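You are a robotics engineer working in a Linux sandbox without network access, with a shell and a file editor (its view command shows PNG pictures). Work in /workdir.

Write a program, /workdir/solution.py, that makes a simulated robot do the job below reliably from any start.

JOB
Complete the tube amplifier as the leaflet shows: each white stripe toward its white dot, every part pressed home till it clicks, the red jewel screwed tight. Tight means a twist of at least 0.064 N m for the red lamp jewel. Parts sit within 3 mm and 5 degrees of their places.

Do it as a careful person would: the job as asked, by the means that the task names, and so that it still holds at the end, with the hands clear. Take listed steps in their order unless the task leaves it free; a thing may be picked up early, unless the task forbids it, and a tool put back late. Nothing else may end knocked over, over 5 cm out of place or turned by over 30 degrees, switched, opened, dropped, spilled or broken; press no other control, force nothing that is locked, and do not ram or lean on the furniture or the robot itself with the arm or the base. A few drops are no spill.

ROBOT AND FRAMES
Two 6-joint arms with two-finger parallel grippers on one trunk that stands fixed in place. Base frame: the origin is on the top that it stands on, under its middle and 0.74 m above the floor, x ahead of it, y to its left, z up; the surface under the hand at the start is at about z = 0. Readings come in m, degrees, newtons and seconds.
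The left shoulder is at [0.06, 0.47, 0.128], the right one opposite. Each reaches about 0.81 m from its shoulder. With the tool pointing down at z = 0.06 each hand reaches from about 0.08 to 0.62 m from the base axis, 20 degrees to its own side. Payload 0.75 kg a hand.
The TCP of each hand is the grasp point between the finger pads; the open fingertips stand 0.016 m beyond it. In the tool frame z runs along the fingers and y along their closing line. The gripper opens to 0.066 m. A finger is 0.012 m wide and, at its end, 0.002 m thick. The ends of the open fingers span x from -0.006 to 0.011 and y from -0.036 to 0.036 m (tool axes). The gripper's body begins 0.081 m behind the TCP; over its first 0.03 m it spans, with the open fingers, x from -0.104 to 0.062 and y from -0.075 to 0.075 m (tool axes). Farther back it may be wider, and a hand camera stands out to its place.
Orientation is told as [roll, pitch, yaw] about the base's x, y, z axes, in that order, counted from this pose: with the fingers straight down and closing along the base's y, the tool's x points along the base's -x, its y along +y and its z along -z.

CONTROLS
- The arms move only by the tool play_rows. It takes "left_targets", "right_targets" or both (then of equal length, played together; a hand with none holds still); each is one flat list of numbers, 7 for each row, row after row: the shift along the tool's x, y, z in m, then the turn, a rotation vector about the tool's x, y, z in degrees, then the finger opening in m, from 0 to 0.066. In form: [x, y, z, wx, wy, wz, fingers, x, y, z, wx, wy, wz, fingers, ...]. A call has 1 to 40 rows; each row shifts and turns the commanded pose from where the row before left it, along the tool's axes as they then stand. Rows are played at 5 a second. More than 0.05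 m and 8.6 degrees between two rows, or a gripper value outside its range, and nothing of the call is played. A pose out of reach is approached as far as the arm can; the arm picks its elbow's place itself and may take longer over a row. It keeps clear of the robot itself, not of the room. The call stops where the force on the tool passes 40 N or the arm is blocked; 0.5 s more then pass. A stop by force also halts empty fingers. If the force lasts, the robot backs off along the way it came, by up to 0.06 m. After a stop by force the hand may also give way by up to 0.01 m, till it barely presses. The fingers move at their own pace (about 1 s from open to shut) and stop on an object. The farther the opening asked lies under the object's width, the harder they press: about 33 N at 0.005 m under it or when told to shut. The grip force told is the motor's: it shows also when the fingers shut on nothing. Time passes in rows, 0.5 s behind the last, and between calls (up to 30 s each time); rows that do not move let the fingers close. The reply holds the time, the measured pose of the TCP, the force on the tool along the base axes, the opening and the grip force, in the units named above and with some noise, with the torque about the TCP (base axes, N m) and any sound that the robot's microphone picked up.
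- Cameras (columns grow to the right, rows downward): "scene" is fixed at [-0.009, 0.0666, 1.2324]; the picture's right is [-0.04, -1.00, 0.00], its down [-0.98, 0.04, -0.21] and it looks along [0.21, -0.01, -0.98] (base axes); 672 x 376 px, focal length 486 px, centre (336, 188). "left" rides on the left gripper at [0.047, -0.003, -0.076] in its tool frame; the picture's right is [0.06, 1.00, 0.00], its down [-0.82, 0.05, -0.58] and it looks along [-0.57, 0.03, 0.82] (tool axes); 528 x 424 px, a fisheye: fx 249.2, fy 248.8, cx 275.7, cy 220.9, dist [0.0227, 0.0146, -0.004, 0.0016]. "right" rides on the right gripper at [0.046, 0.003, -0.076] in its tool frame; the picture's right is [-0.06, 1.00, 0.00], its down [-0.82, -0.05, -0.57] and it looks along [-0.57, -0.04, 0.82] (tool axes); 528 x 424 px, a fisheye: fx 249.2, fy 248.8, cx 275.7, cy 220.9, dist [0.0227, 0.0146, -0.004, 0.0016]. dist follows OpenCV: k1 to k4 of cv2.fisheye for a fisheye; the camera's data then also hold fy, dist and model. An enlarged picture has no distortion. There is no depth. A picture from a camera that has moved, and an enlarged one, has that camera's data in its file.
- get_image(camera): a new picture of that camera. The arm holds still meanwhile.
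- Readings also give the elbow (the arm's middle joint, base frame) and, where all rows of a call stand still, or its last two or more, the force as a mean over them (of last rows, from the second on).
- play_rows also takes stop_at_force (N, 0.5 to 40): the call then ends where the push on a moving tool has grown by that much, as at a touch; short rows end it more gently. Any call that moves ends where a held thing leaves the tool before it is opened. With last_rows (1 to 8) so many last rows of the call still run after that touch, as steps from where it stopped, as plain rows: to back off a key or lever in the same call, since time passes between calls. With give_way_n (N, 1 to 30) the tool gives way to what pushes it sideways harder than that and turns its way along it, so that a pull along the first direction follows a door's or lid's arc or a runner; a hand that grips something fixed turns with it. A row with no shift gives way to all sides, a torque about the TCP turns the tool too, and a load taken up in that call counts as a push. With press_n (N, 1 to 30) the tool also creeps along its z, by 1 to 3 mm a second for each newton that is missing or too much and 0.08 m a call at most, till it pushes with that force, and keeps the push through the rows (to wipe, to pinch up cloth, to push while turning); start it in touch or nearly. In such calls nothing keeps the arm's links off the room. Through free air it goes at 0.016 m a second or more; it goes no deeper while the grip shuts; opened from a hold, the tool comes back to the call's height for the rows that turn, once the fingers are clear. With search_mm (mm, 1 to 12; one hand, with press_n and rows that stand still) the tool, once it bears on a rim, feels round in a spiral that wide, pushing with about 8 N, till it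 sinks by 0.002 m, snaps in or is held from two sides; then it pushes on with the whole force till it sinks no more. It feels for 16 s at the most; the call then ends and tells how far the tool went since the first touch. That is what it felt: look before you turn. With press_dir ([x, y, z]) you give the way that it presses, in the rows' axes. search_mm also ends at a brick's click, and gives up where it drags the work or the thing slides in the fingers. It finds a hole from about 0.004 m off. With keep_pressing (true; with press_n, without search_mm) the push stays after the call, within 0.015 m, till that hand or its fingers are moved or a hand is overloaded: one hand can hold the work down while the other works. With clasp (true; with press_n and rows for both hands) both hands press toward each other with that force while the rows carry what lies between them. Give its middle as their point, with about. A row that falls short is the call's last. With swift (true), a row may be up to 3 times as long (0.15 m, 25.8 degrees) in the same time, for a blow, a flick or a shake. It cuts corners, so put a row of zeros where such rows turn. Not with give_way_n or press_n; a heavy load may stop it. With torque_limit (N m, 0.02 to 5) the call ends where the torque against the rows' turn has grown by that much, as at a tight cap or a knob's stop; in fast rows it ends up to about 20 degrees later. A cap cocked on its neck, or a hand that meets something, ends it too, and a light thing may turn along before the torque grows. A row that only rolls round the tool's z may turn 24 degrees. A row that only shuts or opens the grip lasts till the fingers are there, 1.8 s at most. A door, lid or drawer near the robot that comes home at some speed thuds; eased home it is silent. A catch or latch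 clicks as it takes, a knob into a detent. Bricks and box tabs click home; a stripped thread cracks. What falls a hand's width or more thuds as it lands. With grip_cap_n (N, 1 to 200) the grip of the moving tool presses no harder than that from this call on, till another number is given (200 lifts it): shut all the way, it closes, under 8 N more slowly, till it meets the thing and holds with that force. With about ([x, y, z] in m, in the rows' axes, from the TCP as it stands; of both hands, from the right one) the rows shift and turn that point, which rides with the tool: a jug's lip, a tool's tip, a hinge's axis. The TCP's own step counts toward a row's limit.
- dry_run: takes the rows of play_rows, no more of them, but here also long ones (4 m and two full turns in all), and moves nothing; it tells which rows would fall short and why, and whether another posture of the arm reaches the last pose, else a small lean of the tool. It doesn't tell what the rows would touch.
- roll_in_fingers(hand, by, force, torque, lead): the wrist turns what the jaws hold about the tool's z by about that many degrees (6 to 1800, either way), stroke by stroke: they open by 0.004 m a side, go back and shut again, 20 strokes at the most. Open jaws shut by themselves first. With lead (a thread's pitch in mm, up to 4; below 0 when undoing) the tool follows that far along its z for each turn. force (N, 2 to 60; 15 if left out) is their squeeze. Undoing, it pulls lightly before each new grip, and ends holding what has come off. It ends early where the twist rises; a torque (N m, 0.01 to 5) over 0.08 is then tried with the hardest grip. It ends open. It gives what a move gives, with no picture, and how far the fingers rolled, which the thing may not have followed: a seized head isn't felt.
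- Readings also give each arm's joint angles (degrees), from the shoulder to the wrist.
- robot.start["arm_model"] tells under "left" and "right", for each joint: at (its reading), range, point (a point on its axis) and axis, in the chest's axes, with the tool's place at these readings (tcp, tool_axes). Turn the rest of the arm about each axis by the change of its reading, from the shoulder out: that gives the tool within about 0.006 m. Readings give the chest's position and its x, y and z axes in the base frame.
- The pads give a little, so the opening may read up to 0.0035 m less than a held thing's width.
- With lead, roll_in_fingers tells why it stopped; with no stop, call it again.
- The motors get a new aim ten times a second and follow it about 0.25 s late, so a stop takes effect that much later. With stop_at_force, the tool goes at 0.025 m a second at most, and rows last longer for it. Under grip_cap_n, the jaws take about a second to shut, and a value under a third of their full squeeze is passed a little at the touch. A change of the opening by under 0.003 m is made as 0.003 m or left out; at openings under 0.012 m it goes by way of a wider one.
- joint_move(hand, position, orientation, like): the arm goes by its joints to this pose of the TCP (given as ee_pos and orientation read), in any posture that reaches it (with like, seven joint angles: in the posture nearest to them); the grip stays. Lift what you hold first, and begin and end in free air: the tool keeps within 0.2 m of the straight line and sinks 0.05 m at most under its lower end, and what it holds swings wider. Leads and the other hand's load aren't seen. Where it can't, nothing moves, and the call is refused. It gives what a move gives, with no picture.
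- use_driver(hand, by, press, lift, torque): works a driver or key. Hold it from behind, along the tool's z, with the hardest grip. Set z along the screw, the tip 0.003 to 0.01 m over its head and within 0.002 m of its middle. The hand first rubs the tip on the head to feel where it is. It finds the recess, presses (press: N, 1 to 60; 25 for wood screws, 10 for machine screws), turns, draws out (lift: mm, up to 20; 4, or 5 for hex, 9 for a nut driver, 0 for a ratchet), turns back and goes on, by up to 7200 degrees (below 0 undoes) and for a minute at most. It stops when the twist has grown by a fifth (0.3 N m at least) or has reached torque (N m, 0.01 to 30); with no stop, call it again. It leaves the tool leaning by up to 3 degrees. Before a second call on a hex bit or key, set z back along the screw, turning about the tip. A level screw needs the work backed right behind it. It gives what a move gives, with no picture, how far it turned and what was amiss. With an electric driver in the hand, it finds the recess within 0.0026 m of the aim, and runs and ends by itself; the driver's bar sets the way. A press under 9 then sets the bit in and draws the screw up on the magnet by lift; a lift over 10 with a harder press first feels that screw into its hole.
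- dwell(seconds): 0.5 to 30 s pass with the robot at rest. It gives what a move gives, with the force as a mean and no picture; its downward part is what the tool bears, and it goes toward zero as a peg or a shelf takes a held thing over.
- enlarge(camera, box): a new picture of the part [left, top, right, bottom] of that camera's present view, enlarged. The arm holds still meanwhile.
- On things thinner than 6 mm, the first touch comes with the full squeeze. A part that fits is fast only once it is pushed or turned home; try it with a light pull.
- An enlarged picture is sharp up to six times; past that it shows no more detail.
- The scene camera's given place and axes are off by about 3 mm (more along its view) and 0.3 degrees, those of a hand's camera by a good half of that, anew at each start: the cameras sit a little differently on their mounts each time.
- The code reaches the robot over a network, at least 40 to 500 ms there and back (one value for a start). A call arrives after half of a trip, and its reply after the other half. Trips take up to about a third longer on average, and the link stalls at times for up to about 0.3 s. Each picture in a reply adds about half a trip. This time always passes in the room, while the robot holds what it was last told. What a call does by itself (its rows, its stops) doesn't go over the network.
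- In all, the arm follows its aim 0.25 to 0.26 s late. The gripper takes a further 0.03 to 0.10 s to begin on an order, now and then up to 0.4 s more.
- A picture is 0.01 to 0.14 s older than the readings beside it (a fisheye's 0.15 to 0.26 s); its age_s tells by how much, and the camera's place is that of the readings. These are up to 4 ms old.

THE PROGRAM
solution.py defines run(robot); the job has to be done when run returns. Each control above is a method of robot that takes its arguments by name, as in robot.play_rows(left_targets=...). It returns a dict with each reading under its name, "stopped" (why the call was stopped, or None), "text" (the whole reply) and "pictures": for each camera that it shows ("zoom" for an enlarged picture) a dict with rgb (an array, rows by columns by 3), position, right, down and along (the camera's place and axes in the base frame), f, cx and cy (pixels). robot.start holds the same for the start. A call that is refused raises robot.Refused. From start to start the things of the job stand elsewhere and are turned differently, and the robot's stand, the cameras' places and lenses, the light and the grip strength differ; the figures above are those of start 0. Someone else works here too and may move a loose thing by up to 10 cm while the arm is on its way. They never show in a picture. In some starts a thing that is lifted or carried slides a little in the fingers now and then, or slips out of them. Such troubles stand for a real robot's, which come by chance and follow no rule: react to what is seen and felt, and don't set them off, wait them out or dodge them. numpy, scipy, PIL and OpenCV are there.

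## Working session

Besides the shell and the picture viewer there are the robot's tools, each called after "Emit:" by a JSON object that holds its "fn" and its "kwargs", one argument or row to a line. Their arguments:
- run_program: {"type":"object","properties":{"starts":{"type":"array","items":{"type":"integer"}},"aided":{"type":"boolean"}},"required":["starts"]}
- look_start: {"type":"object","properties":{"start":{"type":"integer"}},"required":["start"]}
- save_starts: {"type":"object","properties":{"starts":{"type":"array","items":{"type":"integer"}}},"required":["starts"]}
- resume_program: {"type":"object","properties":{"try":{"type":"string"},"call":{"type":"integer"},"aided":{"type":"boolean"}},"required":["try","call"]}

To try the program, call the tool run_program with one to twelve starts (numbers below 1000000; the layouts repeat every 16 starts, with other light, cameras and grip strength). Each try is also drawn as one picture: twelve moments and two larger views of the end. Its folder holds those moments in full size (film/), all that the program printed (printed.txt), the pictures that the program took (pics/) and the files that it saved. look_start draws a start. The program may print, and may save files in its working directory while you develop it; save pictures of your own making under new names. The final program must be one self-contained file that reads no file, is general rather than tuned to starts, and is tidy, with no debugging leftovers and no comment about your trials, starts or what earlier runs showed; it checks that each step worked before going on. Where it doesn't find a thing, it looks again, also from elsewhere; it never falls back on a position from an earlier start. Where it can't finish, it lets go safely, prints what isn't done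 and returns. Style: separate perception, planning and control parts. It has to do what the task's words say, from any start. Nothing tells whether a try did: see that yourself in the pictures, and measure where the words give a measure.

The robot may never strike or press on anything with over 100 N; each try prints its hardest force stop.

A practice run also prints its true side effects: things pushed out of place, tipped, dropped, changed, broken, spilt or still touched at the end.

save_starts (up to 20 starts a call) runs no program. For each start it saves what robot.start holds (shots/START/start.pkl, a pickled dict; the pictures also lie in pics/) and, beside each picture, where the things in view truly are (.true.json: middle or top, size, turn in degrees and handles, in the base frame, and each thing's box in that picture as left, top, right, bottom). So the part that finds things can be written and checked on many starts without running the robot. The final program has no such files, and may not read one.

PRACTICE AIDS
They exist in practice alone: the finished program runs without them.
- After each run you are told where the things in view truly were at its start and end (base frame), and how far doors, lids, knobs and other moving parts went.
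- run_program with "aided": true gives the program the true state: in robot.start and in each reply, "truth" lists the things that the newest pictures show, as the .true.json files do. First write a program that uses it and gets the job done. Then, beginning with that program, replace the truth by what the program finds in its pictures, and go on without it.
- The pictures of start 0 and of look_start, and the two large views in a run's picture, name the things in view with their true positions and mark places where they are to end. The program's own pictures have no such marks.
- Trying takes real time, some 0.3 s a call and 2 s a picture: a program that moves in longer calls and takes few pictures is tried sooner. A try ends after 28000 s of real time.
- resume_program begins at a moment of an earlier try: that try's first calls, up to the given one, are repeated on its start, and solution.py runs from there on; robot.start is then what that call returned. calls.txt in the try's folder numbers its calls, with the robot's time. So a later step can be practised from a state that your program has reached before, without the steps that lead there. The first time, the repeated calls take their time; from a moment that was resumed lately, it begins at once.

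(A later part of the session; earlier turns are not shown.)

```bash
cd /workdir; cat src/s6_plan.py
```

```text
# ======================================================================================
# Planning
# ======================================================================================

TABLE = Solid.box((-0.6, 0.6), (-1.0, 1.0), (-0.2, 0.0))
# Parts may lie anywhere without having been seen, so the hands travel above this slab.
CLUTTER = Solid.box((-0.6, 0.6), (-1.0, 1.0), (-0.2, 0.035))
TRAVEL_GAP, APPROACH, HOVER = 0.02, 0.06, 0.012
JOINT_LEVERS = rad(np.array([0.45, 0.45, 0.35, 0.15, 0.2, 0.08]))
LOOK_TURN = rot_y(rad(10))
REGRASP_COST, TURNS, FROM_ABOVE = 1.5, 36, rad(52)
HANDOVER_ZONE = np.array([[-0.24, -0.16, 0.08], [-0.1, 0.16, 0.2]])


@dataclass
class Scene:
    """What is known to stand where. `letdowns` are sightings of parts that could not be picked up."""
    fixed: list
    obstacles: list = field(default_factory=list)
    loose: list = field(default_factory=list)
    seated: dict = field(default_factory=dict)
    letdowns: list = field(default_factory=list)

    def parts(self):
        return self.loose + list(self.seated.values())

    def solids(self, without=None, tight=False):
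        """The obstacles' bodies err on the large side; `tight` takes that margin off."""
        parts = [part for part in self.parts() if part is not without]
        return (self.fixed + [solid.shrunk(0.009 * tight) for solid in self.obstacles]
                + [solid for part in parts for solid in part.solids()])


@dataclass
class Move:
    """A planned tool pose for an arm, with the fingers' opening on the way there."""
    arm: object
    pose: np.ndarray
    opening: float
    cost: float


def cheapest(costs, surcharge, chunk=60):
    """The index and the total of the lowest cost, where surcharge(indices) is dear to work out."""
    order, best, best_cost = np.argsort(costs), None, np.inf
    order = order[np.isfinite(costs[order])]
    for first in range(0, len(order), chunk):
        batch = order[first:first + chunk]
        if costs[batch[0]] >= best_cost - 0.1 - 0.01 * first / chunk:
            break
        totals = costs[batch] + surcharge(batch)
        if totals.min() < best_cost:
            best, best_cost = batch[np.argmin(totals)], totals.min()
    return best, best_cost


def crowding(gaps, least, ample):
    """The cost of coming near to things: nothing from an ample gap on, endless under the least."""
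    return np.where(gaps < least, np.inf, 3 * np.clip((ample - gaps) / (ample - least), 0, None) ** 2)


def strain(kin, poses):
    """The cost of nearness to the arm's limits, for each row of poses that are gone through."""
    return crowding(kin.room(kin.joints_for(poses)).min(-1), 0.0, 12.0) / 3


def grasps(heights, tilts, depths):
    """Tool poses in a part's frame. The pads meet its axis at a height, a depth beyond the TCP; the
    tool is tilted from the part's top and turned round it. Returns the poses, heights, tilts, depths."""
    height, tilt, depth, turn = grid(heights, tilts, depths, np.arange(TURNS) * 2 * np.pi / TURNS).T
    rotation = rot_z(turn) @ rot_y(tilt) @ TOOL_DOWN
    pads = turned(rotation, PAD + UP * depth[:, None])
    return frame(rotation, UP * height[:, None] - pads), height, tilt, depth


def grasp_tilt(grip):
    """The angle between the tool and the direction in which the held part goes in."""
    return np.arccos(np.clip(-grip[..., 2, 2], -1, 1))


def open_for(kind, spare=0.014):
    return round(float(kind.width + spare), 3)


def random_turns(rng, count):
    return Rotation.from_quat(rng.normal(size=(count, 4))).as_matrix()


class Planner:
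    """Chooses grasps, places and paths. It moves nothing."""

    def __init__(self, scene, arms):
        self.scene, self.arms, self.rng = scene, arms, np.random.default_rng(0)
        self.failed_moves = []

    def other(self, arm):
        return self.arms[1 - self.arms.index(arm)]

    def between_arms(self):
        return np.mean([arm.kin.true_shoulder for arm in self.arms], 0) * Y_AXIS

    def surroundings(self, arm, without=None):
        return self.scene.solids(without) + self.other(arm).solids()

    @staticmethod
    def gaps(arm, poses, balls, solids):
        """For each row of poses: how near the arm comes to the solids."""
        joints = arm.kin.joints_for(poses)
        return arm_gaps(arm.kin, joints.reshape(-1, 6), balls, solids).reshape(joints.shape[:-1]).min(-1)

    def bad_memories(self, arm, poses):
        """The cost of being like a move that has failed."""
        gaps = [pose_gap(poses, move.pose) for move in self.failed_moves if move.arm is arm]
        return sum(3 * np.exp(-(shift / 0.03) ** 2 - (turn / rad(30)) ** 2) for shift, turn in gaps)

    def can_stand(self, arm, pose):
        return (arm.kin.room(arm.kin.joints_for(pose)) > 0
                and self.gaps(arm, pose[None, None], arm.balls(), self.surroundings(arm))[0] > 0.01)

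    # ---- paths

    def path(self, arm, goal):
        """Joint angles that lead to the goal with room to spare, or None."""
        start, balls = arm.joints(), arm.balls()
        solids = self.surroundings(arm) + [CLUTTER]
        ends = np.stack([start, goal])
        end_gaps = np.stack([arm_gaps(arm.kin, ends, balls, solids[:-1]), arm_gaps(arm.kin, ends, balls, solids[-1:])])

        def clear(joints):
            from_ends = length((joints[:, None] - ends) * JOINT_LEVERS)
            needed = np.minimum(end_gaps[:, None] - 0.002 + 0.12 * from_ends, TRAVEL_GAP).min(-1)
            return ((arm_gaps(arm.kin, joints, balls, solids[:-1]) > needed[0])
                    & (arm_gaps(arm.kin, joints, balls, solids[-1:]) > needed[1]))

        def passable(a, b):
            return clear(np.linspace(a, b, int(length((b - a) * JOINT_LEVERS) / 0.015) + 3)[1:-1]).all()

        if passable(start, goal):
            return [goal]
        for spread in (12, 30, 6, 50, 20):
            nodes = self.stepping_stones(arm.kin, start, goal, spread)
            route = shortest_route(np.r_[ends, nodes[clear(nodes)][:70]], passable)
            if route:
                return route
        return None

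    def stepping_stones(self, kin, start, goal, spread):
        """Joint angles that a path might pass: lifted or drawn back from the ends, and scattered."""
        poses = kin.true_pose(np.linspace(start, goal, 5))
        lifted = [shifted(poses, UP * rise) for rise in (0.03, 0.07, 0.12, 0.18)]
        lifted += [backed_off(poses[::4], distance) for distance in (0.04, 0.1)]
        scattered = start + (goal - start) * self.rng.uniform(-0.1, 1.1, (150, 1)) + self.rng.normal(0, spread, (150, 6))
        nodes = np.r_[kin.joints_for(np.concatenate(lifted)), [PARKED], scattered]
        return nodes[kin.room(nodes) > 0]

    # ---- looking

    def watch(self, arm, holder, count=12000):
        """A move from which the arm's camera sees the part in the holder's hand from the white dots' side."""
        part = holder.carried()
        points = transform(part.pose, np.linspace(0, part.kind.height, 5)[:, None] * UP)
        low, high = [-rad(85), rad(5), 0.17, -np.pi], [rad(85), rad(55), 0.36, np.pi]
        azimuth, rise, distance, roll = self.rng.uniform(low, high, (count, 4)).T
        directions = np.cos(rise)[:, None] * level_directions(np.pi + azimuth) + np.sin(rise)[:, None] * UP
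        eyes = part.middle + directions * distance[:, None]
        rotation = axes_from(-directions, UP) @ rot_z(roll) @ LOOK_TURN
        poses = frame(rotation, eyes - rotation @ place(arm.kin.mount))
        costs = ((azimuth / rad(45)) ** 2 + ((rise - rad(22)) / rad(22)) ** 2 + 10 * (distance - 0.17)
                 + 3 * (angle_between(directions, holder.eye() - part.middle) < rad(35))
                 + 0.6 * length((arm.kin.joints_for(poses) - arm.joints()) * JOINT_LEVERS)
                 + strain(arm.kin, poses[:, None]) / 2)
        sweep = Solid.turned_on_lathe([(-0.24, 0.13), (-0.07, 0.13)]).moved(holder.pose())
        solids, balls = self.surroundings(arm) + [sweep, CLUTTER], hand_balls(WIDE_OPEN)
        blinds = [solid for solid in self.scene.solids() if solid.distance(points).min() > 0] + holder.solids(False)[2:]

        def surcharge(batch):
            extra = crowding(self.gaps(arm, poses[batch, None], balls, solids), 0.012, 0.025)
            for k in np.flatnonzero(np.isfinite(extra)):
                extra[k] += 5 * np.mean(hidden(solids_between(blinds, points, eyes[batch[k]]), points, eyes[batch[k]]))
            return extra

        best, cost = cheapest(costs, surcharge, chunk=30)
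        return None if best is None else Move(arm, poses[best], WIDE_OPEN, cost)

    # ---- seating

    def seating_costs(self, arm, seat, poses):
        """The cost of seating a part for each of the tool's poses with the part at home."""
        stages = np.stack([poses, shifted(poses, UP * (seat.entry + HOVER)), backed_off(poses, 0.045)], 1)
        tilt = np.arccos(np.clip(-pointing(poses)[:, 2], -1, 1))
        costs = strain(arm.kin, stages) + (tilt / rad(6 if seat.kind is JEWEL else 16)) ** 2
        usable = np.isfinite(costs) & (tilt < rad(48))
        costs[~usable] = np.inf
        if usable.any():
            gaps = self.gaps(arm, stages[usable], hand_balls(open_for(seat.kind, 0.01)), self.scene.solids())
            costs[usable] += crowding(gaps, 0.0005, 0.008) / (3 if seat.kind.short else 1)
        return costs

    def seating(self, arm, seat):
        """The move that takes the held part home, or None if this grasp will not do. While the stripe
        has not been found, the side that was seen least is turned to the dot."""
        part = arm.held
        rolls = ROLLS[:1] if part.roll_known else ROLLS[::5]
        poses = seat.pose @ inverse(arm.grip @ frame(rot_z(rolls)))
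        costs = self.seating_costs(arm, seat, poses)
        travel = length((arm.kin.joints_for(poses) - arm.joints()) * JOINT_LEVERS) + 0.3 * pose_gap(poses, arm.pose())[1]
        if part.kind.stripe is not None and not part.roll_known:
            unseen = ndimage.uniform_filter1d(part.unseen, len(ROLLS) // 4, mode="wrap")[::5]
            travel += 6 * (1 - unseen / unseen.max())
        best = np.argmin(costs + travel)
        return Move(arm, poses[best], arm.opening, costs[best]) if np.isfinite(costs[best]) else None

    @lru_cache(4)
    def grasp_options(self, seat, roll_known):
        """For each arm: grasps of the part and what it costs to get it home from each."""
        kind = seat.kind
        (low, high), depths = kind.holds, np.array([9.5] if kind.short else [3, 7, 10, 12.5]) * MM
        final, _, final_tilt, _ = grasps([high], rad(np.arange(-40, 41, 8)), depths[:1])
        final_costs = {}
        for arm in self.arms:
            costs = self.seating_costs(arm, seat, seat.pose @ final).reshape(-1, TURNS)
            costs = np.minimum(ndimage.maximum_filter1d(costs, 3, mode="wrap"), costs + 1.5)
            if kind.stripe is None:
                costs[:] = costs.min(1, keepdims=True)
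            elif not roll_known:
                costs[:] = np.minimum(costs, costs.min(1, keepdims=True) + 3 * REGRASP_COST).mean(1, keepdims=True)
            final_costs[arm] = costs.ravel()
        options = {}
        for arm in self.arms:
            own, others = final_costs[arm].min(), final_costs[self.other(arm)].min()
            if kind.short:
                tilts = rad(np.r_[45, 50, 75:181:15])
                poses, _, tilt, _ = grasps([high], np.r_[tilts, -tilts], depths)
                set_down = min(own, others) + REGRASP_COST + (tilt / rad(30)) ** 2
                handed_on = min(others, own + REGRASP_COST) + REGRASP_COST + 1 + ((np.abs(tilt) - rad(140)) / rad(70)) ** 2
                least = rad(130 if kind is JEWEL else 70)
                costs = np.where(np.abs(tilt) < FROM_ABOVE, set_down, np.where(np.abs(tilt) > least, handed_on, np.inf))
            else:
                tilts = rad(np.arange(45, 136, 15))
                poses, height, tilt, depth = grasps(np.linspace(low, high, 5), np.r_[tilts, -tilts], depths)
                share = (height - low) / (high - low)
                from_low = (others + REGRASP_COST + 3 * np.abs(share - 0.25) + 0.4 * (tilt < 0)
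                            + ((np.abs(tilt) - rad(100)) / rad(50)) ** 2)
                from_high = own + 2 * REGRASP_COST + 2 * (1 - share) + ((np.abs(tilt) - rad(80)) / rad(60)) ** 2
                costs = np.minimum(np.where(share < 0.6, from_low, np.inf), np.where(share > 0.6, from_high, np.inf))
                costs += ((depth - depths[0]) / 0.008) ** 2
            stood_up = min(own, others) + REGRASP_COST + (final_tilt / rad(30)) ** 2 if kind.stands else np.inf
            options[arm] = np.r_[final, poses], np.r_[np.minimum(final_costs[arm], stood_up), costs]
        return options

    def stroke(self, seat):
        """An arm and the tool poses with which it turns a seated part clockwise, as far as there is room."""
        tilts = rad(np.arange(-24, 25, 4))
        poses = seat.pose @ grasps(seat.kind.holds[:1] + 2.5 * MM, tilts, [10 * MM])[0]
        solids, balls = self.scene.solids(self.scene.seated[seat]), hand_balls(open_for(seat.kind, 0.01))
        options = []
        for arm in self.arms:
            costs = strain(arm.kin, poses[:, None]) + crowding(self.gaps(arm, poses[:, None], balls, solids), 0.001, 0.008)
            costs = costs.reshape(-1, TURNS) + (tilts[:, None] / rad(20)) ** 2 + 3 * pose_gap(arm.pose(), seat.pose)[0]
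            for count in (9, 7, 5):
                worst = ndimage.maximum_filter1d(costs, count, mode="wrap") + 9 / count
                row, middle = np.unravel_index(np.argmin(worst), worst.shape)
                turns = (middle + count // 2 - np.arange(count)) % TURNS
                options.append((worst[row, middle], arm, poses[row * TURNS + turns]))
        cost, arm, poses = min(options, key=lambda option: option[0])
        return (arm, poses) if np.isfinite(cost) else None

    # ---- picking up and putting down

    def pick(self, arm, part, seat, tight=False):
        """The best move to take a loose part for a seat, or None. In a tight place the fingers may
        brush things, and any grasp will do, as the part can be set down elsewhere."""
        poses, costs = self.grasp_options(seat, part.roll_known)[arm]
        poses, costs = part.pose @ poses, np.minimum(costs, 5 * REGRASP_COST) if tight else costs
        steep = (pointing(poses)[:, 2] < -0.45) & np.isfinite(costs)
        poses, costs = poses[steep], costs[steep]
        stages = np.stack([poses, shifted(poses, 0.02 * UP), backed_off(poses, APPROACH / 2), backed_off(poses, APPROACH)], 1)
        costs = costs + strain(arm.kin, stages) + (np.arccos(-pointing(poses)[:, 2].clip(-1, 1)) / rad(45)) ** 2
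        shift, turn = pose_gap(stages[:, 3], arm.pose())
        costs += 0.5 * np.minimum(turn / rad(20) + shift / 0.03, 1) + self.bad_memories(arm, poses)
        solids, best_move = self.scene.solids(part, tight), None
        for spare, penalty in ((0.016, 0.0), (0.007, 0.7)):
            opening = open_for(part.kind, spare)
            best, cost = cheapest(costs + penalty, lambda batch: crowding(
                self.gaps(arm, stages[batch][:, [0, 2, 3]], hand_balls(opening), solids), -0.002 if tight else 0.0005, 0.005) / 2)
            if best is not None and (best_move is None or cost < best_move.cost):
                best_move = Move(arm, poses[best], opening, cost)
        return best_move

    def put_down(self, arm, count=4000):
        """A move that sets the held part on a free spot between the arms, or None. It is stood up if it
        can stand; a short one that is let go at a slight slant drops onto its foot."""
        kind, rng = arm.held.kind, self.rng
        spots = rng.uniform([-0.27, -0.42, 0], [0.08, 0.42, 0], (count, 3))
        spots[:, 2] = ground_height(spots)
        rim = spots[:, None] + circle((0, 0, 0), kind.height / 2 + 0.025, 8)[0]
        flat = np.all(ground_height(rim) == spots[:, 2:], 1) & (spots[:, 2] < DECK)
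        upright = kind.stands & (rng.random(count) < 0.8)
        slant = upright * kind.short * rng.uniform(0, rad(16), count)
        toward_tool = np.arctan2(-arm.grip[2, 1], -arm.grip[2, 0])
        rolled = rot_z(-toward_tool + rng.normal(0, 0.25, count))
        rests = np.where(upright[:, None, None], frame(rot_y(-slant) @ rolled, np.outer(np.sin(slant), UP) * kind.radius),
                         resting_poses(kind)[0][0] @ frame(rolled))
        poses = frame(rot_z(rng.uniform(0, 2 * np.pi, count)), spots) @ rests @ inverse(arm.grip)
        stages = np.stack([poses, shifted(poses, 0.03 * UP), backed_off(poses, APPROACH)], 1)
        solids, opening = self.scene.solids(), open_for(kind)
        room = gap_to_solids(spots[:, None] + 0.01 * UP, kind.height / 2,
                             [solid for solid in solids if solid.high[2] > BOARD_TOP], enough=0.07)
        costs = (np.where(flat, 5 * ~upright + (slant / rad(12)) ** 2, np.inf) + strain(arm.kin, stages)
                 + np.arccos(-pointing(poses)[:, 2].clip(-1, 1)) ** 2 + crowding(room, 0.015, 0.07)
                 + 8 * length(spots - self.between_arms() - [-0.2, 0, 0]))
        best, cost = cheapest(costs, lambda batch: crowding(
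            self.gaps(arm, stages[batch], hand_balls(opening), solids), -0.001, 0.004) / 3)
        return None if best is None else Move(arm, poses[best], opening, cost)

    # ---- handing over

    def handover(self, giver, seat):
        """Moves for the giver and the taker that bring both hands to the held part, or None."""
        taker, kind = self.other(giver), giver.held.kind
        options = self.grasp_options(seat, giver.held.roll_known)[taker]
        opening, closed = open_for(kind), open_for(kind, 0)
        if kind.stands and grasp_tilt(giver.grip) < (FROM_ABOVE + rad(8) if kind.short else rad(30)):
            return None
        finite = np.flatnonzero(np.isfinite(options[1]) & (grasp_tilt(options[0]) < (FROM_ABOVE if kind.short else 4)))
        if not len(finite):
            return None
        finite = finite[np.argsort(options[1][finite] + self.rng.uniform(0, 0.2, len(finite)))][:900]
        meetings, balls = giver.grip @ options[0][finite], hand_balls(opening)
        gaps = [gap_to_solids(transform(backed_off(relative, back), balls[:, :3]), balls[:, 3], hand_solids(closed))
                for relative in (meetings, inverse(meetings)) for back in (0, 0.025, 0.05)]
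        costs = options[1][finite] + crowding(np.min(gaps, 0), 0.002, 0.012)
        chosen = np.argsort(costs)[:60:3]
        meetings, costs = meetings[chosen], costs[chosen]

        middle = self.between_arms()
        gives = frame(random_turns(self.rng, 3000), middle + self.rng.uniform(*HANDOVER_ZONE, (3000, 3)))
        gives = np.r_[gives, [giver.pose()]]
        give_stages = np.stack([gives, backed_off(gives, 0.05)], 1)
        travel = length((giver.kin.joints_for(gives) - giver.joints()) * JOINT_LEVERS)
        give_costs = (strain(giver.kin, give_stages) + 6 * place(gives)[:, 2] + 0.4 * travel + 0.3 * (travel > 0.01)
                      + 2 * length((place(gives) - middle - HANDOVER_ZONE.mean(0))[:, :2])
                      + crowding(-pointing(gives)[:, 2], -0.4, 0.5) / 2)
        usable = np.argsort(give_costs)[:500]
        give_stages, give_costs = give_stages[usable], give_costs[usable]
        takes = (give_stages[:, None, 0] @ meetings).reshape(-1, 4, 4)
        take_stages = np.stack([takes, backed_off(takes, APPROACH)], 1)
        costs = ((give_costs[:, None] + costs).ravel() + strain(taker.kin, take_stages)
                 + crowding(-pointing(takes)[:, 2], -0.4, 0.5) / 2)
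        solids = self.scene.solids() + [CLUTTER]

        def surcharge(batch):
            mine = give_stages[batch // len(meetings)]
            gaps = np.minimum(self.gaps(giver, mine, np.r_[balls, giver.cargo()], solids),
                              self.gaps(taker, take_stages[batch], balls, solids))
            return crowding(np.minimum(gaps, links_gap(giver.kin, mine[:, 0], taker.kin, takes[batch])), 0.012, 0.025)

        best, cost = cheapest(costs, surcharge)
        if best is None:
            return None
        return (Move(giver, give_stages[best // len(meetings), 0], giver.opening, cost),
                Move(taker, takes[best], opening, cost))


def links_gap(kin, poses, other_kin, other_poses):
    """How near each arm's forearm comes to the other arm's forearm and hand."""
    chains = [k.true_chain(k.joints_for(p)) for k, p in ((kin, poses), (other_kin, other_poses))]
    gaps = []
    for (elbow, wrist, _), (far_elbow, far_wrist, far_tool) in (chains, chains[::-1]):
        along = np.stack([*np.linspace(far_elbow, far_wrist, 6), *np.linspace(far_wrist, place(far_tool), 5)], 1)
        gaps.append(gap_to_link(along, np.r_[[FOREARM_RADIUS] * 7, 0.06, 0.09, 0.06, 0.03], elbow, wrist, FOREARM_RADIUS))
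    return np.minimum(*gaps)


def solids_between(solids, points, eye):
    """Those of the solids that may stand between the eye and the points."""
    low, high = np.minimum(points.min(0), eye) - 0.005, np.maximum(points.max(0), eye) + 0.005
    return [solid for solid in solids if np.all(solid.low < high) and np.all(solid.high > low)]


def shortest_route(nodes, passable):
    """The shortest way from the first node to the second; its legs are tested only when needed."""
    distances = length((nodes[:, None] - nodes) * JOINT_LEVERS) + 0.05
    tested = set()
    for _ in range(150):
        before = dijkstra(distances, indices=0, return_predecessors=True)[1]
        if before[1] < 0:
            break
        route = [1]
        while route[0]:
            route.insert(0, before[route[0]])
        for a, b in zip(route, route[1:]):
            if (a, b) not in tested and not passable(nodes[a], nodes[b]):
                distances[a, b] = distances[b, a] = np.inf
                break
            tested.add((a, b))
        else:
            return list(nodes[route[1:]])
    return None
```

```bash
cd /workdir; cat dev/devtools.py dev/h4.py dev/build.py; sed -n 1,75p src/s5b_search.py
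```

```text
import pickle, time, os, sys
np.set_printoptions(precision=4, suppress=True, linewidth=200)
def dump(name, obj):
    pickle.dump(obj, open(name + '.pkl', 'wb'))
def vstate(v):
    return {k:x for k,x in v.__dict__.items() if k not in ("edges","blinds")}
def vload(d):
    v = View.__new__(View); v.blinds=list(CHASSIS); v.__dict__.update(d); return v
def start_no(): return int(os.getcwd().split('start')[-1].split('_')[0])
def dtruth(robot,r=None):
    t=(r or robot.start)['truth']; C=np.array([x for x in robot.start['truth'] if 'chassis' in x['name']][0]['centre'])*[1,1,0]
    return [(x['name'],np.array(x['centre'])-C,x['yaw'],x['tilt']) for x in t]
def cube(p,r): return np.asarray(p)+r*np.r_[np.eye(3),-np.eye(3)]
def centred(v,p,half,n=396,xhint=None,ticks=0.01):
    A=axes_from(p-v.eye,v.pose[:3,0] if xhint is None else xhint); g=(np.arange(n)+.5)/n*2*half-half
    im=sample(v.rgb,v.project(p+g[None,:,None]*A[:,0]+g[:,None,None]*A[:,1])).copy()
    for t in np.arange(-int(half/ticks),int(half/ticks)+1)*ticks:
        k=int((t+half)/2/half*n)
        if 0<=k<n: im[:6 if abs(t)>1e-9 else 12,k]=(255,255,0); im[k,:6 if abs(t)>1e-9 else 12]=(255,255,0)
    return im
def show(tag,a,r=None):
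    r=r or a.reading
    extra=[l for l in r['text'].split('\n') if not l.startswith(('left_','right_','chest','t:','left joints','right joints'))]
    print(tag,'t',r['t'],'p',a.pose()[:3,3]*1000,'F',a.value('force'),'Tq',a.value('ft_torque'),'gap',a.value('finger_gap'),a.value('finger_force'),r['stopped'],extra)
KK={k.name:k for k in KIT}
LOG=None; SHOTS=[]; NCALL=[0]; CELL_=[None]
def log(*a):
    global LOG
    if LOG is None: LOG=open('log.txt','a')
    print(*a,file=LOG,flush=True)
def now(): return CELL_[0].arms[0].readings['t'] if CELL_[0] else 0
def mm(x): return '['+' '.join('%.1f'%(v*1e3) for v in x)+']'
def deg(x): return '['+' '.join('%.1f'%v for v in np.degrees(x))+']'
def doverlay(v,k,pose,n=300,text=''):
    c=transform(pose,k.middle); half=max(k.height*0.62,2*k.radius*0.9)
    A=axes_from(c-v.eye,v.pose[:3,0]); im=centred(v,c,half,n)
    P=part_edges(k,pose,v.eye,3*MM)[0]; P=P[~hidden(v.blinds,P,v.eye,.0005)]
    for Q,col in ((P,(0,255,0)),)+(((transform(pose,k.stripe[:,::-1]@np.array([[1,0,0],[0,0,1.]])),(255,0,255)),) if k.stripe is not None else ()):
        l=(Q-v.eye)@A; uv=(l[:,:2]/l[:,2:]*length(c-v.eye)+half)/2/half*n-.5
        for u in uv: cv2.circle(im,(int(u[0]*16),int(u[1]*16)),9 if col[0]==0 else 28,col,-1,cv2.LINE_AA,4)
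    cv2.putText(im,text,(8,n-6),0,0.42,(255,255,0),1,cv2.LINE_AA)
    return im
def instrument(robot):
    """Wrap the classes with logging."""
    class Counted:
        Refused=robot.Refused; start=robot.start
        def __getattr__(s,name):
            def f(**k):
                NCALL[0]+=1
                return getattr(robot,name)(**k)
            return f
    call=Arm.call
    def logged_call(self,control,**k):
        try: return call(self,control,**k)
        finally:
            r=self.readings; extra=[l for l in r['text'].split('\n') if not l.startswith(('left_','right_','chest','t:','left joints','right joints','truth'))]
            n=len(k.get(self.name+'_targets',[]))//7
            log('    #%d t%.1f %s %s%s p%s F%s T%s gap %.1f/%.0f %s'%(NCALL[0],r['t'],self.name[0],control[:4],n or '',mm(place(self.pose())),self.value('force'),self.value('ft_torque'),self.value('finger_gap')*1e3,self.value('finger_force'),' | '.join(extra)[:420]))
    Arm.call=logged_call
    views=[]
    cu=Observer.close_up
    def close_up(self,arm,part,*a):
        v=cu(self,arm,part,*a); views.append(v); return v
    Observer.close_up=close_up
    def watch(name,get):
        o=getattr(Observer,name)
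        def g(self,*a,**k):
            views.clear(); part=get(*a); before=(a[0].carried() if name=='measure_held' else part).pose.copy(); r='EXC'; c=time.process_time()
            try:
                r=o(self,*a,**k); return r
            finally:
                sc=[shape_score(part.kind,part.pose,[v]) for v in views]
                st=[find_stripe(part.kind,part.pose,v) for v in views] if part.kind.stripe is not None else []
                t=' grip %s axis %s'%(mm(transform(a[0].grip,part.kind.middle)),deg(pointing(a[0].grip)[:2])) if name=='measure_held' else ' at %s axis %s roll %.1f'%(mm(place(part.pose)),deg(pointing(part.pose)[:2]),np.degrees(wrap(np.arctan2(part.pose[1,0],part.pose[0,0])-np.pi)))
                log('  %s@%d %s r=%s score %s moved %s turn %s%s known %d stripes %s cpu %.1f'%(name,NCALL[0],part.kind.name,'ok' if isinstance(r,np.ndarray) else str(r)[:5],np.round(sc,2),mm(part.middle-transform(before,part.kind.middle)),deg(rot_vector(axes(part.pose)@axes(before).T)),t,part.roll_known,['%.0f:%.2f'%(np.degrees(wrap(s[0])),s[1]) for s in st],time.process_time()-c))
                os.makedirs('ov',exist_ok=True)
                if views:
                    cv2.imwrite('ov/%04d.jpg'%NCALL[0],np.hstack([doverlay(v,part.kind,part.pose,text='%d %s %.2f'%(NCALL[0],name[-4:],s)) for v,s in zip(views,sc)])[...,::-1])
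                    dump('ov/%04d'%NCALL[0],dict(kind=part.kind.name,before=before,after=part.pose,name=name,tool=a[0].pose() if name!='measure_at_rest' else None,views=[(dict(vstate(v),rgb=cv2.imencode('.png',v.rgb)[1]),[(s.corners,s.planes) for s in v.blinds]) for v in views]))
        setattr(Observer,name,g)
    watch('confirm',lambda arm,part:part); watch('measure_held',lambda arm,*a:arm.held); watch('measure_at_rest',lambda part,arms:part)
    def trace(cls,name,fmt=lambda *a:''):
        o=getattr(cls,name); static=isinstance(cls.__dict__[name],staticmethod)
        def g(*a,**k):
            log('%s@%d t%.0f %s'%(name.upper(),NCALL[0],now(),fmt(*(a if static else a[1:]))))
            try: return o(*a,**k)
            except Exception as e:
                if not getattr(e,'logged',0): log('!! %s@%d %s: %s'%(name,NCALL[0],type(e).__name__,e)); e.logged=1
                raise
        setattr(cls,name,staticmethod(g) if static else g)
    trace(Assembler,'fill',lambda s:'%d %s'%(SEATS.index(s),s.name))
    trace(Assembler,'close_on',lambda arm,part,pose:'%s tilt %.0f at %s q%s'%(arm.name,np.degrees(grasp_tilt(inverse(part.pose)@pose)),mm(place(pose)),arm.kin.joints_for(pose).round()))
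    trace(Assembler,'hand_over',lambda g,t:'cost %.1f'%g.cost)
    for n in ('take','put_down','line_up','press','screw_tight','regrasp_for','back_out','unseat','check','clear_hands'): trace(Assembler,n)
    trace(Assembler,'feel_in',lambda arm,seat,*a:'tilt %.1f q%s'%(np.degrees(grasp_tilt(arm.grip)),arm.joints().round()))
    trace(Assembler,'stroke',lambda arm,seat,poses,o:'%s n%d tilt %.0f'%(arm.name,len(poses),np.degrees(np.arccos(-poses[0][2,2]))))
    trace(Observer,'calibrate'); trace(Observer,'first_survey')
    bd=Arm.bear_down
    def bear(self,pose,force):
        r=bd(self,pose,force); log('  BEAR',force,self.held.kind.name if self.held else None,mm(place(self.pose())-place(pose)),self.value('force'),dict(self.heard)); return r
    Arm.bear_down=bear
    lp=Observer.list_parts
    def list_parts(self,views,area):
        c=time.process_time(); lp(self,views,area); log('LISTED cpu %.0f views %d'%(time.process_time()-c,len(views)),'; '.join('%s %.2f %s'%(p.kind.name.split()[-1][:4]+p.kind.name[0],p.score,mm(p.middle)) for p in self.scene.loose if within(area,p.middle)))
    Observer.list_parts=list_parts
    ci=Cell.__init__
    def cell_init(self,r): ci(self,r); CELL_[0]=self
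    Cell.__init__=cell_init
    fl=Assembler.fill
    def fill(self,seat):
        os.makedirs('st',exist_ok=True); save_state(self.cell,'st/%d'%NCALL[0]); return fl(self,seat)
    Assembler.fill=fill
    trace(Observer,'survey',lambda *a:str(a))
    return Counted()
def mkpart(d): return Part(**{k:v for k,v in dict(d,kind=KK[d['kind']]).items() if k!='misses'})
def save_state(cell,name):
    P=lambda p:None if p is None else dict(p.__dict__,kind=p.kind.name)
    dump(name,dict(arms={a.name:dict(kin=(a.kin.errors,a.kin.mount,a.kin.shoulder),held=P(a.held),lens=vstate(a.lens),**{k:getattr(a,k) for k in ('trim','opening','grip','command','adrift')}) for a in cell.arms},
        readings={k:v for k,v in cell.arms[0].readings.items() if k not in ('pictures','truth')},
        obstacles=[(s.corners,s.planes) for s in cell.scene.obstacles],loose=[P(p) for p in cell.scene.loose],seated={SEATS.index(s):P(p) for s,p in cell.scene.seated.items()},ncall=NCALL[0]))
def load_state(robot,name):
    D=pickle.load(open(name,'rb')); P=lambda d:None if d is None else mkpart(d)
    first=pickle.load(open('/workdir/shots/0/start.pkl','rb'))
    robot.start=dict(D['readings'],pictures=first['pictures']); cell=Cell(robot); NCALL[0]=D['ncall']
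    for a in cell.arms:
        d=dict(D['arms'][a.name]); e,a.kin.mount,a.kin.shoulder=d.pop('kin'); a.kin._set_errors(e); a.held=P(d.pop('held')); a.lens=vload(d.pop('lens')); a.__dict__.update(d)
    cell.scene.fixed+=stand_solids([a.kin for a in cell.arms]); cell.scene.obstacles=[Solid(*s) for s in D['obstacles']]
    cell.scene.loose=[P(p) for p in D['loose']]; cell.scene.seated={SEATS[i]:P(p) for i,p in dict(D['seated']).items()}
    CELL_[0]=cell
    return cell
def cached_cell(robot):
    s=start_no(); cell=CELL_[0]=Cell(robot)
    cal=pickle.load(open(f'/workdir/dev/kin/{s}.pkl','rb'))
    for a in cell.arms:
        e,a.kin.sightings,a.kin.mount=cal[a.name]; a.kin._set_errors(e)
    cell.scene.fixed+=stand_solids([a.kin for a in cell.arms])
    O,L=pickle.load(open(f'/workdir/data/scene{s}.pkl','rb'))
    cell.scene.obstacles=[Solid(*o) for o in O]; cell.scene.loose=[mkpart(d) for d in L]
    for a in cell.arms: cell.park(a)
    return cell
_run=run
def jewel_test(robot):
    cell=cached_cell(robot); A=Assembler(cell,Observer(cell))
    ps=Planner.stroke
    def stroke(self,seat):
        real=dict(self.scene.seated)
        for s in SEATS[:-1]: self.scene.seated[s]=Part(s.kind,s.pose)
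        r=ps(self,seat); self.scene.seated.clear(); self.scene.seated.update(real); return r
    Planner.stroke=stroke
    A.done=set(SEATS[:-1]); globals()['ATTEMPTS']=3
    try: A.assemble()
    except Failed as e: print(e); return
    save_state(cell,'tight%d'%NCALL[0])
    seat=SEATS[-1]; arm,poses=cell.planner.stroke(seat); opening=open_for(JEWEL,0.01)
    for cap in (12,16,20,26,33):
        if arm.adrift: arm.anchor()
        arm.glide(poses[0],0.008,free=False); arm.settle(poses[0],1*MM,3)
        arm.limit_grip(cap); arm.set_fingers(0.0); arm.call('dwell',seconds=1.0)
        for p in straight_line(poses[0],poses[3],1,rad(3)):
            arm.follow(arm.kin.joints_for(p)[None],free=False); arm.call('dwell',seconds=0.6)
            log('ESC',cap,'turn %.1f'%np.degrees(pose_gap(poses[0],arm.pose())[1]),arm.value('ft_torque'),arm.value('finger_force'),arm.gap(),dict(cell.heard))
        arm.set_fingers(opening)
        if cell.heard['crack']: break
    arm.glide(backed_off(arm.pose(),0.05),free=False)
    A.observer.measure_at_rest(cell.scene.seated[seat],arm)
def run(robot):
    robot=instrument(robot)
    if start_no()<16: jewel_test(robot)
    else: _run(robot)
    log('END t',now(),'calls',NCALL[0],'cpu',time.process_time())
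import glob,sys,os
src=''.join(open(f).read() for f in sorted(glob.glob('/workdir/src/s*.py')))
if len(sys.argv)>1 and sys.argv[1]!='final':
    src+='\n\n'+open('/workdir/dev/devtools.py').read()+'\n\n'+open(sys.argv[1]).read()
open('/workdir/solution.py','w').write(src.rstrip()+'\n')
open('/workdir/dev/lib.py','w').write(''.join(open(f).read() for f in sorted(glob.glob('/workdir/src/s*.py')))+'\n\n'+open('/workdir/dev/devtools.py').read())
compile(src,'solution.py','exec')
# ======================================================================================
# Perception: finding the loose parts
# ======================================================================================

CELL, LAYER, SHEET_HEIGHT = 2 * MM, 4 * MM, 0.02
TABLE_AREA = np.array([[-0.345, -0.68], [0.3, 0.68]])
LEVELS = [(0.0, TABLE_AREA), (BOARD_TOP, BOARD_AREA + [[-0.02], [0.02]]), (DECK, DECK_AREA)]
FOUND_SCORE, SURE_SCORE = 0.33, 0.52


@dataclass(eq=False)
class Part:
    """A part with its pose. It comes free when raised by `lift`; `unseen` rates each side for the stripe."""
    kind: Kind
    pose: np.ndarray
    score: float = 1.0
    lift: float = 0.02
    roll_known: bool = False
    unseen: np.ndarray = field(default_factory=lambda: np.ones(len(ROLLS)))

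    @property
    def middle(self):
        return transform(self.pose, self.kind.middle)

    def solids(self):
        return [solid.moved(self.pose) for solid in self.kind.solids]

    def roll_to(self, pose):
        """Roll the part's frame about its axis till its x points as near as can be like the pose's."""
        x, y, _ = axes(pose)[:, 0] @ axes(self.pose)
        self.pose = self.pose @ frame(rot_z(np.arctan2(y, x)))
        self.unseen = np.roll(self.unseen, -round(np.arctan2(y, x) / ROLLS[1]))

    def note_stripe(self, views, clarity):
        """Roll the frame to the stripe if a view shows it this clearly; else note which sides were seen."""
        if self.kind.stripe is None:
            return
        sightings = [find_stripe(self.kind, self.pose, view) for view in views]
        roll, clearest, _ = max(sightings, key=lambda s: s[1] * (s[1] > clarity) * s[2][round(s[0] / ROLLS[1]) % len(ROLLS)])
        seen = np.max([seen for _, _, seen in sightings], 0)
        self.unseen = self.unseen * (1 - 0.8 * np.clip(2 * seen - 0.6, 0, 1))
        if clearest > clarity:
            self.roll_to(self.pose @ frame(rot_z(roll)))
        self.roll_known = clearest > clarity or (self.roll_known and seen[0] < 0.6)

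    def count_in(self, parts):
        """How many of the parts are of this one's kind and at its place."""
        return sum(other.kind is self.kind and length(other.middle - self.middle) < 0.012 for other in parts)

    def can_rest(self):
        """Whether the part could be at rest so: not sunk into the table, and not on a round head."""
        lowest = min(solid.low[2] for solid in self.solids())
        on_head = pointing(self.pose)[2] < -0.8 and self.kind not in (CAPACITOR, SHIELD, KNOB)
        return lowest > ground_height(self.middle) - BOARD_TOP - 2 * MM and not on_head

    def runs_into(self, solids):
        """Whether much of the part's axis lies in the solids."""
        axis = transform(self.pose, np.linspace(0.1, 0.9, 9)[:, None] * UP * self.kind.height)
        return bool(solids) and np.mean(np.min([solid.distance(axis) for solid in solids], 0) < 2 * MM) > 0.4


def cell_places(low, shape, height):
    return grid(np.arange(shape[0]), np.arange(shape[1]), [0]).reshape(*shape, 3) * CELL + [*low, height]


def edges_laid_flat(view):
    """A view's edges on a level sheet: the eye, the sheet's first corner and the sheet."""
    corners = view.on_level(grid((0, view.size[0]), (0, view.size[1])), SHEET_HEIGHT)[:, :2]
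    corners = np.clip(corners, view.eye[:2] - 1.3 * view.eye[2], view.eye[:2] + 1.3 * view.eye[2])
    places = cell_places(corners.min(0), (np.ptp(corners, axis=0) / CELL).astype(int) + 2, SHEET_HEIGHT)
    pixels = view.project(places)
    pixel_size = length(view.on_level(view.size / 2, SHEET_HEIGHT) - view.eye) / view.focal[0]
    soft = cv2.GaussianBlur(view.edges.astype(np.float32) - 128, (0, 0), 1.1 * MM / pixel_size)
    edge = sample(soft, pixels) @ [1, 1j] / 127
    along = np.sqrt(edge)
```

```bash
cd /workdir; cat src/s3_kinematics.py | sed -n 1,128p
```

```text
# ======================================================================================
# The arms: kinematics and calibration
# ======================================================================================

SIDES = {"left": -1.0, "right": 1.0}
UPPER_ARM = np.array([0.06, 0.0, 0.3])
FOREARM, HAND_LENGTH = 0.3, 0.2
JOINT_LOW = np.array([-120.0, -100, 22, -170, 12, -173])
JOINT_HIGH = np.array([150.0, 69, 176, 170, 124, 173])
PARKED = np.array([0.0, -19, 91, 0, 109, 0])
WIDE_OPEN = 0.066


class Kinematics:
    """One arm's nominal kinematics in the robot's base frame, and its errors.

    The errors are fitted to camera poses that were measured against the chassis. They are:
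    six joint offsets, three joint compliances, the shift and the lean of the arm's foot in
    the chassis frame, and the shift and the turn of the camera on its mount.
    """

    SPREAD = np.r_[20.0, [2.5] * 5, 0.05, 0.15, 0.3, 0.3, 0.3, 0.003, [rad(0.4)] * 2,
                   [0.002] * 3, [rad(0.2)] * 3]

    def __init__(self, name, shoulder, mount, chassis_guess):
        self.side, self.shoulder, self.mount = SIDES[name], np.asarray(shoulder, float), mount
        self.prior = np.zeros(len(self.SPREAD))
        self.prior[9:11] = -np.asarray(chassis_guess)
        self.sightings = []
        self._set_errors(self.prior.copy())

    def _set_errors(self, errors):
        self.errors = errors
        lean = rot([errors[12], errors[13], 0])
        self.foot = frame(lean, self.shoulder - lean @ self.shoulder + errors[9:12])
        self.mount_error = frame(rot(errors[17:20]), errors[14:17])
        self.true_shoulder = transform(self.foot, self.shoulder)

    def chain(self, joints):
        """The elbow's and the wrist's place and the tool's pose, by the nominal model."""
        q, s = np.moveaxis(rad(joints), -1, 0), self.side
        turn = rot_z(s * q[0]) @ rot_y(q[1])
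        elbow = self.shoulder + turn @ UPPER_ARM
        turn = turn @ rot_y(q[2])
        wrist = elbow + FOREARM * turn[..., 2]
        turn = turn @ rot_z(s * q[3]) @ rot_y(q[4]) @ rot_z(s * q[5])
        return elbow, wrist, frame(turn, wrist + HAND_LENGTH * turn[..., 2])

    def forward(self, joints):
        return self.chain(joints)[2]

    def backward(self, pose):
        """Joint angles for a nominal tool pose, elbow up. Out of reach, the arm is stretched."""
        x, y, z = np.moveaxis(place(pose) - HAND_LENGTH * pointing(pose) - self.shoulder, -1, 0)
        heading, out = np.arctan2(y, x), np.hypot(x, y)
        upper, crank = length(UPPER_ARM), np.arctan2(UPPER_ARM[0], UPPER_ARM[2])
        cosine = np.clip((out ** 2 + z ** 2 - upper ** 2 - FOREARM ** 2) / (2 * upper * FOREARM), -1, 1)
        bend = np.arccos(cosine)
        rise = np.arctan2(out, z) - np.arctan2(FOREARM * np.sin(bend), upper + FOREARM * cosine)
        rest = np.swapaxes(rot_z(heading) @ rot_y(rise + bend), -1, -2) @ axes(pose)
        return np.degrees(np.stack([self.side * heading, rise - crank, bend + crank,
                                    self.side * np.arctan2(rest[..., 1, 2], rest[..., 0, 2]),
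                                    np.arccos(np.clip(rest[..., 2, 2], -1, 1)),
                                    self.side * np.arctan2(rest[..., 2, 1], -rest[..., 2, 0])], -1))

    @staticmethod
    def gravity_torques(joints):
        """What the arm's own weight puts on each joint, in N m."""
        _, lift, elbow, roll, pitch, _ = np.moveaxis(rad(joints), -1, 0)
        fore, hand = lift + elbow, 0.71
        on_pitch = hand * (np.sin(fore) * np.cos(roll) * np.cos(pitch) + np.cos(fore) * np.sin(pitch))
        on_roll = -hand * np.sin(fore) * np.sin(roll) * np.sin(pitch)
        on_elbow = 5.6 * np.sin(fore) + hand * (np.sin(fore) * np.cos(pitch)
                                                + np.cos(fore) * np.cos(roll) * np.sin(pitch))
        on_lift = on_elbow + 29.4 * (UPPER_ARM[0] * np.cos(lift) + UPPER_ARM[2] * np.sin(lift))
        return np.stack([0 * lift, on_lift, on_elbow, on_roll, on_pitch, 0 * lift], -1)

    def joint_errors(self, joints):
        give = np.zeros(6)
        give[[1, 2, 4]] = self.errors[6:9]
        return self.errors[:6] + give * self.gravity_torques(joints)

    def true_chain(self, joints):
        """Like chain, but where the links truly are in the chassis frame."""
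        elbow, wrist, tool = self.chain(joints + self.joint_errors(joints))
        return transform(self.foot, elbow), transform(self.foot, wrist), self.foot @ tool

    def true_pose(self, joints):
        return self.true_chain(joints)[2]

    def correction(self, joints):
        """What turns a pose that was read at these joint angles into the true one."""
        return self.true_pose(joints) @ inverse(self.forward(joints))

    def joints_for(self, pose):
        """The joint readings at which the tool truly has this pose."""
        true = self.backward(inverse(self.foot) @ pose)
        return true - self.joint_errors(true - self.errors[:6])

    def room(self, joints):
        """How many degrees the nearest joint is from a limit or a singular posture."""
        worst = np.inf
        for angles in (joints, joints + self.errors[:6]):
            worst = np.minimum(worst, np.minimum(angles - JOINT_LOW, JOINT_HIGH - angles).min(-1))
        return worst

    def camera_pose(self, joints, read_pose):
        return self.correction(joints) @ read_pose @ self.mount_error

    def camera_in_tool(self):
        return self.mount @ self.mount_error

    def learn(self, joints, read_pose, seen_pose, weights):
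        """Add one measured camera pose and fit the errors anew. Returns its misfit."""
        self.sightings.append((joints, read_pose, seen_pose, weights))

        def misfits(errors):
            self._set_errors(errors)
            gaps = []
            for q, read, seen, weight in self.sightings:
                gap = self.camera_pose(q, read) @ inverse(seen)
                gaps.append(weight @ np.r_[rot_vector(gap[:3, :3]), transform(gap, DECK_MIDDLE) - DECK_MIDDLE])
            return np.concatenate(gaps + [(errors - self.prior) / self.SPREAD])

        fit = least_squares(misfits, self.errors, x_scale=self.SPREAD, max_nfev=12, ftol=1e-4)
        return np.linalg.norm(misfits(fit.x)[:-len(self.SPREAD)][-6:])
```

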